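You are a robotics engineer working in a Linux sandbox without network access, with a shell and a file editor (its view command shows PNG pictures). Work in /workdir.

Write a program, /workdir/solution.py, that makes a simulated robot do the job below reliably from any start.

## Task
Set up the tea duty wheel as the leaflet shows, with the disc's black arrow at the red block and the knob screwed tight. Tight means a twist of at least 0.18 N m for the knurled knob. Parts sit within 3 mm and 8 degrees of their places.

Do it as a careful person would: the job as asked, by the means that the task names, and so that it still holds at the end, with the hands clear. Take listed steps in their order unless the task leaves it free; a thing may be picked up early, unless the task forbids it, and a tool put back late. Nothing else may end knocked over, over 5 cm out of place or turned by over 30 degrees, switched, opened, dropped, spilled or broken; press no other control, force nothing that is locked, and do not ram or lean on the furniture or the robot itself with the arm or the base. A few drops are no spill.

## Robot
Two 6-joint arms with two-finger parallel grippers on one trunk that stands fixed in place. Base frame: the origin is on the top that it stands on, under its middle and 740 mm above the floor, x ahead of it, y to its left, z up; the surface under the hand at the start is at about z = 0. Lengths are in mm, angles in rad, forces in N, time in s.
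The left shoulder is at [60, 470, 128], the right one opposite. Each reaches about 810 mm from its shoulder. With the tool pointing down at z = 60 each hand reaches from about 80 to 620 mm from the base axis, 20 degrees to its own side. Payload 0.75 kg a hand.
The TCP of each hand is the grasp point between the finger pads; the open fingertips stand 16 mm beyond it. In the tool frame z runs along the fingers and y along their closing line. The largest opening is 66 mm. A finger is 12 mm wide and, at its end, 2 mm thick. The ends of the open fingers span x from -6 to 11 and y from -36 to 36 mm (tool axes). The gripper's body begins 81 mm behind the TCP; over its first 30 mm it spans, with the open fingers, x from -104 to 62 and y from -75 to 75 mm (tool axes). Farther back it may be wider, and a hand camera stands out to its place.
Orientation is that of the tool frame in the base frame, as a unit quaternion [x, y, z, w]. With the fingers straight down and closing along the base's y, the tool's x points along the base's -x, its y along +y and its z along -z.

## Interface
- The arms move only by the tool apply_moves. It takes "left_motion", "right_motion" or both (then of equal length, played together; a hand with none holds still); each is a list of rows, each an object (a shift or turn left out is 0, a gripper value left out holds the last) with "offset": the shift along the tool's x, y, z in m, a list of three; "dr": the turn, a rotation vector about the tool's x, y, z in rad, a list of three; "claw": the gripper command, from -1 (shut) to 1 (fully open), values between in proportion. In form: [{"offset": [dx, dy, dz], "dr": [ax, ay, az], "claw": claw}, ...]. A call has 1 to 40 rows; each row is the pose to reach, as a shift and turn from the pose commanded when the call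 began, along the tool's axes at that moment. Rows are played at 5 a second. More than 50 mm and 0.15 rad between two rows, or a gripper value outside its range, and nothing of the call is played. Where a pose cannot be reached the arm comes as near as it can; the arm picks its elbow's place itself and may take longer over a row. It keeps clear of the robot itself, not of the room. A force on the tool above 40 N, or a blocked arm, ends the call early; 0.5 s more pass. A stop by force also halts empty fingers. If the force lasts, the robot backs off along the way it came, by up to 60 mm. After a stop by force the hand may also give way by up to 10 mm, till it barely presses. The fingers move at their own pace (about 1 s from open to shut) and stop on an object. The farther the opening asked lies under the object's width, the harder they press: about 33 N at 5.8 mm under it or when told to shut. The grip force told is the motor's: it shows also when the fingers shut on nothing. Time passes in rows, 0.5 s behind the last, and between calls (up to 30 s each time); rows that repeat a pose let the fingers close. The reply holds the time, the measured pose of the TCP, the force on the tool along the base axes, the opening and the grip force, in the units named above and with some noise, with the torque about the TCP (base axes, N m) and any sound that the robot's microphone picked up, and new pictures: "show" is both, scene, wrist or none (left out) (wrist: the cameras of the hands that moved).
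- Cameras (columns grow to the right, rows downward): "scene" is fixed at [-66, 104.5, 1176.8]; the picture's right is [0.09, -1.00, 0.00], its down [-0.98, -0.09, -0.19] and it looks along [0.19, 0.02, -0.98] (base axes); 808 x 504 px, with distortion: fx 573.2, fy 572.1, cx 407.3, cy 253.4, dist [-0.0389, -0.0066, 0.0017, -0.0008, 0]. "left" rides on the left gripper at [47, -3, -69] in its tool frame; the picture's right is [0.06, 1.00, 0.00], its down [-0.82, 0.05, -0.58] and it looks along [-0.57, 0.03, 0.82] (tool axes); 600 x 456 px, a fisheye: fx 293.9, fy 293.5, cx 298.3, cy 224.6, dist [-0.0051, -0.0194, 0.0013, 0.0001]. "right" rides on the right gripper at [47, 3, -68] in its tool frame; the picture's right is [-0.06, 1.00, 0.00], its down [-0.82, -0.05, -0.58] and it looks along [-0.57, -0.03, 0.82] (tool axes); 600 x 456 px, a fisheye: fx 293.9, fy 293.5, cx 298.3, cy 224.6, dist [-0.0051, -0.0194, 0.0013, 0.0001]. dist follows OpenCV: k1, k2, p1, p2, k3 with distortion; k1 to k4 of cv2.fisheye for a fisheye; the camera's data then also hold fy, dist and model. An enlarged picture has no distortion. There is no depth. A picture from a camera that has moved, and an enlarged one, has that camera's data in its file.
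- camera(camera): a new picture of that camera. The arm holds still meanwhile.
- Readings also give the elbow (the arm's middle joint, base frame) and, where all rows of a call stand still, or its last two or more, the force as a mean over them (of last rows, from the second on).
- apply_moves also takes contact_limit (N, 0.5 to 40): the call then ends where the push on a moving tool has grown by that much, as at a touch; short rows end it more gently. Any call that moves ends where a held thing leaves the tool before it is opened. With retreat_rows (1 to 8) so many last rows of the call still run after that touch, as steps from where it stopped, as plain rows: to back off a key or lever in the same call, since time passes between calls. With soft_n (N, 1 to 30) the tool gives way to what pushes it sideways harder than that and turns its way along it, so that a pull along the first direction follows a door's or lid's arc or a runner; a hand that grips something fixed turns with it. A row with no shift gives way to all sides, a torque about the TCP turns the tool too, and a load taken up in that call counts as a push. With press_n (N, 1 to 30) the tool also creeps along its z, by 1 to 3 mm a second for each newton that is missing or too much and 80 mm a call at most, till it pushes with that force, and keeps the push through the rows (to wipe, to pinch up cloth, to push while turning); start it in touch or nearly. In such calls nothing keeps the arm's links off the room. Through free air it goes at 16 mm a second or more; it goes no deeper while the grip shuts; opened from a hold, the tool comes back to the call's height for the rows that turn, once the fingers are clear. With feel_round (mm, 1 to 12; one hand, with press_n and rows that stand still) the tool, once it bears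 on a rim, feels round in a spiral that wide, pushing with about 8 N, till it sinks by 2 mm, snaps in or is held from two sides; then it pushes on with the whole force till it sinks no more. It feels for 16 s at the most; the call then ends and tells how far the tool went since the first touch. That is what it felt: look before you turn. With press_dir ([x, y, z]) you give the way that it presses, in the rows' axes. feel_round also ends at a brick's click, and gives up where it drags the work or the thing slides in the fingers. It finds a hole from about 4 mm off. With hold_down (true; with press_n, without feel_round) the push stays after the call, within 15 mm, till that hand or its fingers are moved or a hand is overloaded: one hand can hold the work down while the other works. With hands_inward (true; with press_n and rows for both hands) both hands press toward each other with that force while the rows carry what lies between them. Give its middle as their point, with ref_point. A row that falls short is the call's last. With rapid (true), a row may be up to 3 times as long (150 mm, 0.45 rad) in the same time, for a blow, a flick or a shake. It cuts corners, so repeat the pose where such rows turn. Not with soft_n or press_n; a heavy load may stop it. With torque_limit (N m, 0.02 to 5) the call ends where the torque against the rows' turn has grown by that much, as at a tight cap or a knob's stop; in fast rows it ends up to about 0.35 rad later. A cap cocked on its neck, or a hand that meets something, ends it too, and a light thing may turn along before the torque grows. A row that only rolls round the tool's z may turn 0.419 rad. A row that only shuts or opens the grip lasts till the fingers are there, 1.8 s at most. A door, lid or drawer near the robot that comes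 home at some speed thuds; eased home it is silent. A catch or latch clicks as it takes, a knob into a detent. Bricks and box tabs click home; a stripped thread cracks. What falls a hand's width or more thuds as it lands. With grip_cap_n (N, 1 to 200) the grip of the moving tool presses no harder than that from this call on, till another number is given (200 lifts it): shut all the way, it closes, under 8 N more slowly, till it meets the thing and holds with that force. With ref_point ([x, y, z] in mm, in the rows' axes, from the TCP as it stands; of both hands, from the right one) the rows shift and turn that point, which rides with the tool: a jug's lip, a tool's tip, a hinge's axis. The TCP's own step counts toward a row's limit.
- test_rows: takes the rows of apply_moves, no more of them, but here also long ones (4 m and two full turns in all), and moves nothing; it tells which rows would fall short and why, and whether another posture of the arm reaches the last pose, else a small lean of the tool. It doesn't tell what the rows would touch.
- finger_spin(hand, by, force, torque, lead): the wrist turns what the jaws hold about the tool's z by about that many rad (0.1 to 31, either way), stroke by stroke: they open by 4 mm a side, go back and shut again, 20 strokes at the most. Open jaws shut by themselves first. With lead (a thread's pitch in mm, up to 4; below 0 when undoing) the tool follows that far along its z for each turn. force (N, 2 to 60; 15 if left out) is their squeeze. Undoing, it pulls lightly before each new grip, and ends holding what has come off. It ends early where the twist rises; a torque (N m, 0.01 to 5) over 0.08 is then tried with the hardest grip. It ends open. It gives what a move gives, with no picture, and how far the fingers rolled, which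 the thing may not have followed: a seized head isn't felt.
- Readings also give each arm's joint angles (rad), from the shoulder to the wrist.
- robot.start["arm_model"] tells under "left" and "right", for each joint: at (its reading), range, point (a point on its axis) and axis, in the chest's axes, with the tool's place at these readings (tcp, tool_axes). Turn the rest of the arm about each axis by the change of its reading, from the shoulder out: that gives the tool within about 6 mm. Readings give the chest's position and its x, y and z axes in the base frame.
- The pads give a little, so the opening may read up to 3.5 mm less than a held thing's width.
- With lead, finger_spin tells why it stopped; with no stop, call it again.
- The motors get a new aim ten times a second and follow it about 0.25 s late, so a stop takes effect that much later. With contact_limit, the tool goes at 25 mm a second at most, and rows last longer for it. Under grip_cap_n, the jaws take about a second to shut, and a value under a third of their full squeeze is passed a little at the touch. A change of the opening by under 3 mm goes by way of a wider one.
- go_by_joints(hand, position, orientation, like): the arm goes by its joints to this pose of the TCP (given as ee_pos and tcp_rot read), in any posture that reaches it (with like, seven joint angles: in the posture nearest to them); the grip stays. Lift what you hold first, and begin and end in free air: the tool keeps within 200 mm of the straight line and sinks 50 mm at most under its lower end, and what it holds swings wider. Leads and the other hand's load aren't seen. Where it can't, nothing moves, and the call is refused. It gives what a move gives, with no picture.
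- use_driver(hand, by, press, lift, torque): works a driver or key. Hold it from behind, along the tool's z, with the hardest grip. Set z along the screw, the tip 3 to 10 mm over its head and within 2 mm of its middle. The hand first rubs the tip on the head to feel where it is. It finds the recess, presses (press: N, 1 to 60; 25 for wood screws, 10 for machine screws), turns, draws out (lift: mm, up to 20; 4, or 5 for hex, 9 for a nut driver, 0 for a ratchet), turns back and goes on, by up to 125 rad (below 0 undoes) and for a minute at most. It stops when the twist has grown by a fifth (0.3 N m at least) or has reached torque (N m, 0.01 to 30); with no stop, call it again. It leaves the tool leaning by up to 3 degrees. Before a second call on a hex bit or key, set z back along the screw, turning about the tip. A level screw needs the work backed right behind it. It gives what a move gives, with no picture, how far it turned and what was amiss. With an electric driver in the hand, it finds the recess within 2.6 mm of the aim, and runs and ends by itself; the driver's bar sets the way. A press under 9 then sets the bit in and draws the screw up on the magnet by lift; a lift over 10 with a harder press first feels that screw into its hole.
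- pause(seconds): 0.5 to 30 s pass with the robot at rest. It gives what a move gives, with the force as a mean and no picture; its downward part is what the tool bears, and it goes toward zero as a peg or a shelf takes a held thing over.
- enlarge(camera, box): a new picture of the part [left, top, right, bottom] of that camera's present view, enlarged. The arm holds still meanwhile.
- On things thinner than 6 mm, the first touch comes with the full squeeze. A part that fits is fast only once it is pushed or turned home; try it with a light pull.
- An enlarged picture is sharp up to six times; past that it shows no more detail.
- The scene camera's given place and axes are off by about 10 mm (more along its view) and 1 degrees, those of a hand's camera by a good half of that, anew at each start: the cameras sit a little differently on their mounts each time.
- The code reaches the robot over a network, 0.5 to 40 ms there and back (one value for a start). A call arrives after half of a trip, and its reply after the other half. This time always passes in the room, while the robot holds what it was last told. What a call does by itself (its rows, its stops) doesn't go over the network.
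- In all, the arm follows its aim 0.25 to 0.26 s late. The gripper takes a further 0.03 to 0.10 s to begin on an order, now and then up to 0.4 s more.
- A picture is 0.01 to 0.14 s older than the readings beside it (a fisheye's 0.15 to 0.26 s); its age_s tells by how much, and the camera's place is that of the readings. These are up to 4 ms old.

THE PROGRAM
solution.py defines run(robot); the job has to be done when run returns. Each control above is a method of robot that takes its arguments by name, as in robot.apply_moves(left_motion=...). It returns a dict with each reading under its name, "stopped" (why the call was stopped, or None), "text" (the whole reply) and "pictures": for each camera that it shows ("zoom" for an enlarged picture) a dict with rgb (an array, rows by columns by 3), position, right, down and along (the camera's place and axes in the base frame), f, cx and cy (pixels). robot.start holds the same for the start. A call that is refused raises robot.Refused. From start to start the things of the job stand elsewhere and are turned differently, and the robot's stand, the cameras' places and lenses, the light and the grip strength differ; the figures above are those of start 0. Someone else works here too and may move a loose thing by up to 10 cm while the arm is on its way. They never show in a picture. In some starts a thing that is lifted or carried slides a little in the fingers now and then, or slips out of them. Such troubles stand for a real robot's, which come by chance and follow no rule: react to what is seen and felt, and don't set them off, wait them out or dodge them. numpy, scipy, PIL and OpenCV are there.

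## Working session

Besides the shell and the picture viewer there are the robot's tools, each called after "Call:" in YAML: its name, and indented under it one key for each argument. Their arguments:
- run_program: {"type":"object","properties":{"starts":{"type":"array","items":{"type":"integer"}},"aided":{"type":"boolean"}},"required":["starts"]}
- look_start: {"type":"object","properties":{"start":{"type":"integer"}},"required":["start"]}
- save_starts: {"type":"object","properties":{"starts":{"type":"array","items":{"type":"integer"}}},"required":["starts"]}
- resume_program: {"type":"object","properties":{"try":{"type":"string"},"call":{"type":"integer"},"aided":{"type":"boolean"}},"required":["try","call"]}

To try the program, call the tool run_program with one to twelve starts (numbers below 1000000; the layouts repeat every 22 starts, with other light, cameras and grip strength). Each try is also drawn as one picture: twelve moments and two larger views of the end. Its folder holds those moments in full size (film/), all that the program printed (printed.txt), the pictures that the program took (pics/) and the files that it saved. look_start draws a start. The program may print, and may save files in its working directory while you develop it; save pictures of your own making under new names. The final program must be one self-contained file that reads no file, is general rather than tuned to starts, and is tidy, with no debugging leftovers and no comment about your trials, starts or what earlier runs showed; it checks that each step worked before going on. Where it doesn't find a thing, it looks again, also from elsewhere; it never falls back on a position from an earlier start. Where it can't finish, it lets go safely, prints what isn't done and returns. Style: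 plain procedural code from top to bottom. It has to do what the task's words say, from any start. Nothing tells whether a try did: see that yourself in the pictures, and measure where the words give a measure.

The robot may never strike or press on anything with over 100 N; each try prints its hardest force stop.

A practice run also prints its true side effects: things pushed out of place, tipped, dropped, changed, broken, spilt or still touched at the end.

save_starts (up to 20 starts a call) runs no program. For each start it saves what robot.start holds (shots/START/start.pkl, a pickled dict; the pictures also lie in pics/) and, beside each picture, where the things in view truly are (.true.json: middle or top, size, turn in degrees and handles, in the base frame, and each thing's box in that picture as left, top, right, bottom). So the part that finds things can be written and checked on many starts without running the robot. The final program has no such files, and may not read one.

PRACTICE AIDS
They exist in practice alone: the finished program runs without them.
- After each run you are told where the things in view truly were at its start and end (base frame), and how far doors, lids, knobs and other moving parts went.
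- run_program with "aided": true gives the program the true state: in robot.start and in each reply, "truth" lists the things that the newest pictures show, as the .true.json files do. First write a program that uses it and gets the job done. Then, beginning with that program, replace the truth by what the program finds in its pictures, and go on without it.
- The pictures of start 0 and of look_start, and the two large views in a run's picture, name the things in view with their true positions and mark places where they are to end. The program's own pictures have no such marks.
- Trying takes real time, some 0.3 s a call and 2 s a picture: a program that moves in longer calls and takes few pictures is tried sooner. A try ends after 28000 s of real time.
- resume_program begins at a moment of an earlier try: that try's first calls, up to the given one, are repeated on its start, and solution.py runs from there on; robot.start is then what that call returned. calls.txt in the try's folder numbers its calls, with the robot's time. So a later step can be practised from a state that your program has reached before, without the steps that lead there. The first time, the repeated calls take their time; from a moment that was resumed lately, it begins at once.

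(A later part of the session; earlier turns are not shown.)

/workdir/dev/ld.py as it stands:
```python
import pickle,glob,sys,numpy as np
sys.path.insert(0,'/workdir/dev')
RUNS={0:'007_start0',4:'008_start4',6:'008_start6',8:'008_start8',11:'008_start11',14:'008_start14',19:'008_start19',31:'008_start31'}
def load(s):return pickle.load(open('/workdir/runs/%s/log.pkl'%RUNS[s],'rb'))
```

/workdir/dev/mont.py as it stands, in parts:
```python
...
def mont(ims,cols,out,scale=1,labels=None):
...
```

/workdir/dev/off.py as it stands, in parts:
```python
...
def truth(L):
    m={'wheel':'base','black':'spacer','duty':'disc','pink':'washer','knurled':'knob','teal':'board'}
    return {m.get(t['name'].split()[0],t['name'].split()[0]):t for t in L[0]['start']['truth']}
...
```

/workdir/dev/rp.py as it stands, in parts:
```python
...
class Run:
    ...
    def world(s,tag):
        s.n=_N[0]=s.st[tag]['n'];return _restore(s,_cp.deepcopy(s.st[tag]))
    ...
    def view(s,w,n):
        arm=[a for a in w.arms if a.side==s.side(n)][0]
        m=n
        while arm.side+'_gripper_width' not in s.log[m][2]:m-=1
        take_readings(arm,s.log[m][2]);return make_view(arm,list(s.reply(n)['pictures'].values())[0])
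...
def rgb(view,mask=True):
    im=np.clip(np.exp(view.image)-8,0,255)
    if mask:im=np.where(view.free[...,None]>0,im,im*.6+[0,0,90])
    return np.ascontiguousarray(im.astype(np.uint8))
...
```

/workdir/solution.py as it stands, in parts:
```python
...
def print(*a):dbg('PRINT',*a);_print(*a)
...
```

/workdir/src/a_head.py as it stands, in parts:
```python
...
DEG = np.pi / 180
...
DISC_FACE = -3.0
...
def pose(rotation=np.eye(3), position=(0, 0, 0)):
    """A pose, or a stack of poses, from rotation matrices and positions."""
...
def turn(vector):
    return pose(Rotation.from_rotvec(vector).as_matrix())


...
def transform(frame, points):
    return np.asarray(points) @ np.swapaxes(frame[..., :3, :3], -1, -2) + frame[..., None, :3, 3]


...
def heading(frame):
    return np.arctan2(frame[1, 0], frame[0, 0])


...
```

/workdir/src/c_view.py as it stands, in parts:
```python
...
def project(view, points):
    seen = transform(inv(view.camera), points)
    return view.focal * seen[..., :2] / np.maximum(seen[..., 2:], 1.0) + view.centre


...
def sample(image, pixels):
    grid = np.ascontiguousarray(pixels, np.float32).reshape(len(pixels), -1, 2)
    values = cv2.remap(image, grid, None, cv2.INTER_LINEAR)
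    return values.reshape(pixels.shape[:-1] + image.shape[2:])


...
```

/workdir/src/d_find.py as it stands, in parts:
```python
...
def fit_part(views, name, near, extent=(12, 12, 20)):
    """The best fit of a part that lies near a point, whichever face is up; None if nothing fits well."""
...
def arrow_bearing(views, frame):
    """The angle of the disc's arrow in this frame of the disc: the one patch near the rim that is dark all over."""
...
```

```bash
cd /workdir && sed -n '/^def resumed/,$p' runs/016_start2/solution.py; echo -------; sed -n '/^def resumed/,$p' runs/017_start2/solution.py; cat runs/016_start2/printed.txt | tail -20; tail -5 runs/016_start2/calls.txt; python3 -c "
import pickle
T=pickle.load(open('dev/truth.pkl','rb'));print(type(T));print(T[2])"
```

```text
def resumed(robot,run_name,tag):
    import glob
    st=_pk.load(open(glob.glob(f'/workdir/runs/{run_name}*')[0]+'/log.pkl','rb'))['st'][tag]
    world=_restore(robot,st);_ST['start']=st=dict(st,n=0);return world
def BODY(robot):
    world=resumed(robot,'013','knob_on');arm=world.active
    def rep(tag,r):
        take_readings(arm,r);dbg(tag,tool_pose(arm)[:3,3],'q',arm.joints[5],'aim',arm.aim[5],arm.opening,r['stopped'],r['right_wrist_torque'],r['right_ft_force'],[l for l in r['text'].split('\n') if not l.startswith(('left_','right_','chest','time','right joints'))])
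    def roll(by,step,sink=0,**k):
        n=int(abs(by)/step)+1
        rows=[{'dr':[0,0,by*(i+1)/n],'offset':[0,0,sink*(i+1)/n/1000]} for i in range(n)]
        r=robot.apply_moves(right_motion=rows+rows[-1:],**k)
        arm.aim=inverse(arm,forward(arm,arm.aim)@turn(Z*by)@shift(Z*sink));rep('roll %.2f'%by,r)
        if r['stopped']:lose_aim(arm)
        return r
    dbg(arm.joint_axes[5],arm.tool_at[:3,2])
    s=np.sign(arm.joint_axes[5]@arm.tool_at[:3,2]);total=0
    for k in range(9):
        by=2.7-s*arm.joints[5];q=arm.joints[5]
        if total<27:r=roll(by,.35,by/5,torque_limit=.15)
        else:
            r=roll(by,.14,by/5,torque_limit=.1)
        total+=abs(arm.joints[5]-q);dbg('total',total)
        if r['stopped'] and total>20:break
        set_opening(arm,34);roll(-2.7-s*arm.joints[5],.4);set_opening(arm,0)
    _ck('snug',world)
    for k in range(8):
        roll(.05,.03)
    set_opening(arm,36);lose_aim(arm);arm.holding=None;rise(arm,50);fit_base(arm,world.placed)
-------
def resumed(robot,run_name,tag):
    import glob
    st=_pk.load(open(glob.glob(f'/workdir/runs/{run_name}*')[0]+'/log.pkl','rb'))['st'][tag]
    world=_restore(robot,st);_ST['start']=st=dict(st,n=0);return world
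def BODY(robot):
    world=resumed(robot,'016','snug');arm=world.active
    arm.aim=arm.joints.copy()
    def rep(tag,r):
        take_readings(arm,r);T=[robot.pause(seconds=.5)['right_wrist_torque'][2] for _ in range(3)]
        dbg(tag,tool_pose(arm)[:3,3],'q %.3f lag %.3f'%(arm.joints[5],arm.aim[5]-arm.joints[5]),arm.opening,r['right_gripper_force'],r['stopped'],r['right_wrist_torque'][2],T,[l for l in r['text'].split('\n') if not l.startswith(('left_','right_','chest','time','right joints'))])
    def roll(by,step,sink=0,**k):
        n=int(abs(by)/step)+1
        rows=[{'dr':[0,0,by*(i+1)/n],'offset':[0,0,sink*(i+1)/n/1000]} for i in range(n)]
        r=robot.apply_moves(right_motion=rows+rows[-1:],**k)
        arm.aim=inverse(arm,forward(arm,arm.aim)@turn(Z*by)@shift(Z*sink));rep('roll %.2f'%by,r)
        if r['stopped']:lose_aim(arm)
        return r
    closeup_of(arm,'knob',world.base@seat('knob'))
    for k in range(8):
        roll(.1,.03)
        if k%2:closeup_of(arm,'knob',world.base@seat('knob'))
    r=robot.finger_spin(hand='right',by=1.5,force=60,torque=0.3,lead=1.25);take_readings(arm,r);arm.aim=arm.joints.copy();rep('spin',r)
    closeup_of(arm,'knob',world.base@seat('knob'))
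    set_opening(arm,0)
    for k in range(8):roll(-.03,.03)
    set_opening(arm,36);lose_aim(arm);arm.holding=None;rise(arm,50)
calls 41 wall 110 cpu 1
1147 1467.0 s apply_moves
1148 1468.8 s apply_moves
1149 1471.3 s apply_moves
1150 1472.4 s pause
1151 1472.4 s camera
<class 'dict'>
{'base': {'name': 'wheel base', 'centre': [215.0, 20.0, 43.0], 'size': [210.0, 210.0, 65.0], 'yaw': -90.0, 'tilt': 0, 'foot_top_z': [10.0, 75.0], 'box': [427, 199, 547, 316]}, 'red': {'name': 'red name block', 'centre': [230.0, 185.0, 23.0], 'size': [52.0, 30.0, 25.0], 'yaw': -82.0, 'tilt': 0, 'foot_top_z': [10.0, 35.0], 'box': [379, 234, 409, 256]}, 'yellow': {'name': 'yellow name block', 'centre': [180.0, 255.0, 23.0], 'size': [52.0, 30.0, 25.0], 'yaw': 89.0, 'tilt': 0, 'foot_top_z': [10.0, 35.0], 'box': [337, 261, 368, 281]}, 'green': {'name': 'green name block', 'centre': [303.0, 209.0, 23.0], 'size': [52.0, 30.0, 25.0], 'yaw': 38.0, 'tilt': 0, 'foot_top_z': [10.0, 35.0], 'box': [369, 187, 397, 219]}, 'blue': {'name': 'blue name block', 'centre': [132.0, 170.0, 23.0], 'size': [52.0, 30.0, 25.0], 'yaw': 75.0, 'tilt': 0, 'foot_top_z': [10.0, 35.0], 'box': [387, 286, 416, 312]}, 'purple': {'name': 'purple name block', 'centre': [320.0, 386.0, 23.0], 'size': [52.0, 30.0, 25.0], 'yaw': 29.0, 'tilt': 0, 'foot_top_z': [10.0, 35.0], 'box': [276, 186, 298, 207]}, 'orange': {'name': 'orange name block', 'centre': [156.0, 335.0, 23.0], 'size': [52.0, 30.0, 25.0], 'yaw': -80.0, 'tilt': 0, 'foot_top_z': [10.0, 35.0], 'box': [291, 272, 322, 295]}, 'spacer': {'name': 'black spacer', 'centre': [10.0, -169.0, 5.0], 'size': [32.0, 32.0, 10.0], 'yaw': -142.0, 'tilt': 0, 'foot_top_z': [0.0, 10.0], 'box': [586, 369, 606, 388]}, 'disc': {'name': 'duty disc', 'centre': [250.0, -210.0, 19.0], 'size': [116.0, 116.0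, 18.0], 'yaw': 131.0, 'tilt': 0, 'foot_top_z': [10.0, 28.0], 'box': [582, 211, 648, 274]}, 'washer': {'name': 'pink washer', 'centre': [64.0, -89.0, 5.0], 'size': [24.0, 23.0, 9.0], 'yaw': 170.0, 'tilt': 0, 'foot_top_z': [0.0, 9.0], 'box': [542, 337, 557, 352]}, 'knob': {'name': 'knurled knob', 'centre': [142.0, -323.0, 19.0], 'size': [26.0, 25.0, 17.0], 'yaw': 93.0, 'tilt': 0, 'foot_top_z': [10.0, 27.0], 'box': [676, 295, 693, 311]}, 'board': {'name': 'teal work board', 'centre': [270.0, 20.0, 5.0], 'size': [740.0, 340.0, 10.0], 'yaw': -90.0, 'tilt': 0, 'foot_top_z': [0.0, 10.0], 'box': [273, 140, 699, 329]}, 'tea': {'name': 'tea duty wheel leaflet', 'centre': [543.0, 420.0, 133.0], 'size': [420.0, 193.0, 265.0], 'yaw': -90.0, 'tilt': 0, 'foot_top_z': [0.0, 265.0], 'box': [122, -5, 383, 135]}}
```

```bash
cd /workdir && cat runs/013_start2/dbg.txt | head -90; cat dev/off.py | head -60; cat dev/mont.py
```

```text
[11] fit_part disc 0.78 323 [ 252.25 -211.35   19.31] near [ 252.91 -211.75   18.98] tilt 0.39 2.58
[15]   base [219.83  17.88  25.57] 179.08 0.07 share 0.86 155
[17] plan right disc cost 0.02 w 36.00 holdtilt 0.00 tooltilt 0.39 rest None 1.46
[22]   refit disc 0.87 167 [ 0.41 -0.28 -0.    0.58  0.19 -1.13]
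[24]   touch [ 0.11 -0.02 -0.21  0.07 -1.41  0.37]
[26] picked 35.30
[32]   refit disc 0.91 143 [ 0.4  -0.15  0.    0.72  0.13 -0.9 ]
[34]   base [219.49  17.12  26.  ] 179.12 0.06 share 0.58 59
[40]   refit disc 0.89 140 [ 0.17  0.6  -0.    0.19  0.07  0.06]
[43]   touch [-0.03 -0.01  0.18  0.62 -0.25 -1.87]
[44]   touch [-0.15 -0.02  0.15  0.1  -0.62 -2.85]
[45]   touch [-0.02 -0.11  0.04  0.06 -0.85 -2.96]
[47] released
[51]   base [219.91  18.09  25.85] 179.18 0.08 share 0.78 118
[53]   refit disc 0.84 138 [-0.56 -0.01  4.79  0.38 -0.01 -0.15]
[53] INSTALLED disc True 8.19
[53] CHECKPOINT disc
[62] fit_part washer 0.84 180 [ 67.96 -90.03   5.99] near [ 66. -92.  20.] tilt 1.59 1.36
[64] plan right washer cost 0.07 w 24.00 holdtilt 0.00 tooltilt 1.59 rest None 1.23
[68]   refit washer 0.99 107 [-0.07 -0.05  0.    0.69 -0.59 -1.5 ]
[70]   touch [ 0.26 -0.15  0.   -0.03 -0.85  0.66]
[72] picked 22.00
[77]   refit washer 0.90 77 [ 1.62  1.77  0.    0.67 -0.74 -2.25]
[79]   base [220.19  18.3   26.27] 179.36 0.05 share 0.91 88
[84]   refit washer 0.83 71 [ 0.35 -0.45  0.    0.15 -0.15 -0.5 ]
[87]   touch [ 0.28  0.21 -0.07  0.38 -0.08 -1.13]
[88]   touch [ 0.3   0.38 -0.19 -0.94  0.22 -1.18]
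[90] released
[94]   base [219.77  18.38  26.08] 178.89 0.08 share 0.82 127
[96]   refit washer 0.97 68 [-0.45  0.28 -0.84  0.28 -0.42 -0.08]
[96] INSTALLED washer True 5.37
[96] CHECKPOINT washer
[105] fit_part knob 0.83 149 [ 143.18 -323.23   19.91] near [ 142. -326.   20.] tilt 1.61 1.45
[107] plan right knob cost 0.07 w 24.60 holdtilt 0.00 tooltilt 1.61 rest None 1.64
[111]   refit knob 0.98 88 [ 0.01 -0.02 -0.   -0.19 -0.55  0.5 ]
[113]   touch [-0.18  0.07  0.16 -1.11  0.01 -0.44]
[115] picked 24.20
[121]   refit knob 0.99 69 [ 1.05 -0.46  0.   -0.34  1.48 -0.16]
[123]   base [220.26  18.33  26.06] 179.23 0.07 share 0.89 93
[128]   refit knob 1.00 70 [ 0.21 -0.12  0.    0.02  0.13 -0.17]
[131]   touch [ 0.07  0.1  -0.1  -0.02  0.22 -1.9 ]
[131] CHECKPOINT knob_on
[131] Traceback (most recent call last):
  File "solution.py", line 1432, in run
    try:(body or globals().get('BODY') or _run)(_Rec(robot))
        ~~~~~~~~~~~~~~~~~~~~~~~~~~~~~~~~~~~~~~~^^^^^^^^^^^^^
  File "solution.py", line 1446, in BODY
    if not install(world,name):break
           ~~~~~~~^^^^^^^^^^^^
  File "solution.py", line 1399, in w
    t=_t.process_time();r=f(*a,**k)
                          ~^^^^^^^^
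  File "solution.py", line 1351, in install
    put_in_place(arm)
    ~~~~~~~~~~~~^^^^^
  File "solution.py", line 1275, in put_in_place
    return screw_down(arm)
  File "solution.py", line 1442, in screw_down
    _ck('knob_on',arm.world);raise ValueError('stop here')
                             ^^^^^^^^^^^^^^^^^^^^^^^^^^^^^
ValueError: stop here

import sys,os,time,pickle,numpy as np,cv2
sys.path.insert(0,'/workdir/dev');sys.path.insert(0,'/workdir')
from ld import *;from mont import mont
import glob
exec(''.join(open(f).read() for f in sorted(glob.glob('/workdir/src/*.py'))))
def arms(L):
    r=SimpleNamespace(start=L[0]['start']);w=SimpleNamespace(placed=[],places={},taker={});A={h:make_arm(r,h,w) for h in('left','right')};w.arms=list(A.values());return A
def truth(L):
    m={'wheel':'base','black':'spacer','duty':'disc','pink':'washer','knurled':'knob','teal':'board'}
    return {m.get(t['name'].split()[0],t['name'].split()[0]):t for t in L[0]['start']['truth']}
def vw(arm,e):
    arm.opening=e['width'];return make_view(arm,e['pic'])
def rgb(view,mask=True):
    im=np.clip(np.exp(view.image)-8,0,255)
    if mask:im=np.where(view.free[...,None]>0,im,im*.6+[0,0,90])
    return np.ascontiguousarray(im.astype(np.uint8))
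def show(fit,k=0,s=1):
    f=fit.found[k];im=cv2.resize(rgb(f.view),None,fx=s,fy=s,interpolation=cv2.INTER_CUBIC);o=sum(len(g.weight) for g in fit.found[:k])
    for p,m,v in zip(project(f.view,transform(fit.pose,f.points)),fit.matched[o:],f.visible):
        if v:cv2.circle(im,tuple(int(x) for x in (p+.5)*s),2,(0,255,0) if m else (255,0,255),-1)
    return im
import sys,numpy as np
from PIL import Image, ImageDraw
def mont(ims,cols,out,scale=1,labels=None):
    ims=[Image.fromarray(i) if isinstance(i,np.ndarray) else (Image.open(i) if isinstance(i,str) else i) for i in ims]
    w=int(max(i.width for i in ims)*scale);h=int(max(i.height for i in ims)*scale)
    W=Image.new('RGB',(w*cols,h*((len(ims)+cols-1)//cols)))
    for k,i in enumerate(ims):
        i=i.convert('RGB').resize((int(i.width*scale),int(i.height*scale)),Image.LANCZOS)
        if labels: ImageDraw.Draw(i).text((3,3),str(labels[k]),fill=(255,255,0))
        W.paste(i,((k%cols)*w,(k//cols)*h))
    W.save(out)
if __name__=='__main__':
    mont(sys.argv[4:],int(sys.argv[1]),sys.argv[3],float(sys.argv[2]),[s.split('/')[-1] for s in sys.argv[4:]])
```

```bash
cd /workdir && cat > /tmp/t.py <<'E'
exec(open('/workdir/dev/rp.py').read())
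R=Run('013');print(R.pics[:12]);print(R.st.keys())
w=R.world('start') if 'start' in R.st else None
ims=[]
for n in R.pics[:8]:
    v=R.view(w,n);ims.append(cv2.resize(rgb(v),(600,600)) if v.image.shape[0]==600 else cv2.resize(rgb(v),(600,350)))
mont(ims,4,'/tmp/m.png',0.75,R.pics[:8])
E
./py /tmp/t.py
```

```text
[0] PRINT [7, 11, 15, 22, 32, 34, 40, 51, 53, 58, 62, 68]
[7, 11, 15, 22, 32, 34, 40, 51, 53, 58, 62, 68]
[0] PRINT dict_keys(['start', 'disc', 'washer', 'knob_on'])
dict_keys(['start', 'disc', 'washer', 'knob_on'])
```

View /tmp/m.png

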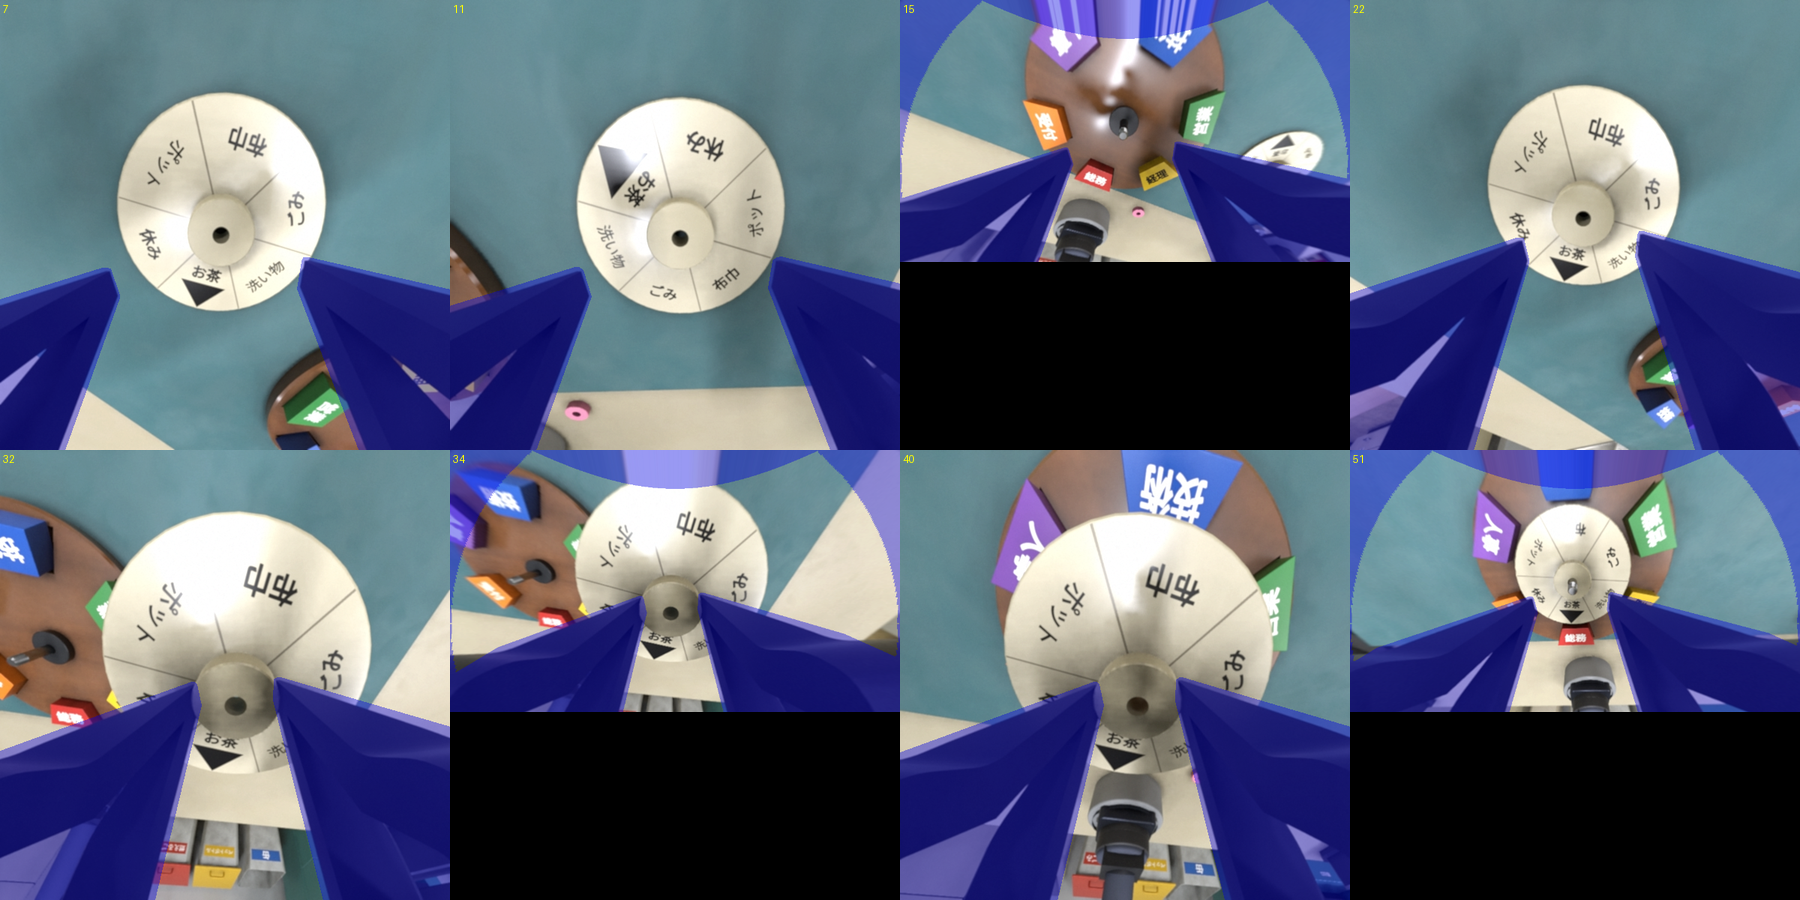

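```bash
cd /workdir && cat > /tmp/t.py <<'E'
exec(open('/workdir/dev/rp.py').read())
R=Run('013');w=R.world('start')
vs=[R.view(w,n) for n in (7,11)]
fit=fit_part(vs,'disc',np.array([252,-211,19.]))
b=arrow_bearing(vs,fit.pose);F=fit.pose@turn(Z*b);print(heading(F)/DEG)
g=np.stack(np.meshgrid(np.arange(-60,60,.2),np.arange(60,-60,-.2),DISC_FACE),-1)[:,:,0]
ims=[]
for v in vs:
    px=project(v,transform(F,g.reshape(-1,3))).reshape(600,600,2)
    im=np.clip(np.exp(sample(v.image,px))-8,0,255).astype(np.uint8).copy()
    for k in range(0,600,50):im[k,::4]=(255,0,0);im[::4,k]=(255,0,0)
    ims.append(im)
mont(ims,2,'/tmp/m.png',1.2)
E
./py /tmp/t.py
```

```text
[0] fit_part disc 0.76 318 [ 252.24 -211.35   19.31] near [ 252. -211.   19.] tilt 0.38 1.62
[0] PRINT 45.39
45.38529595700237
```

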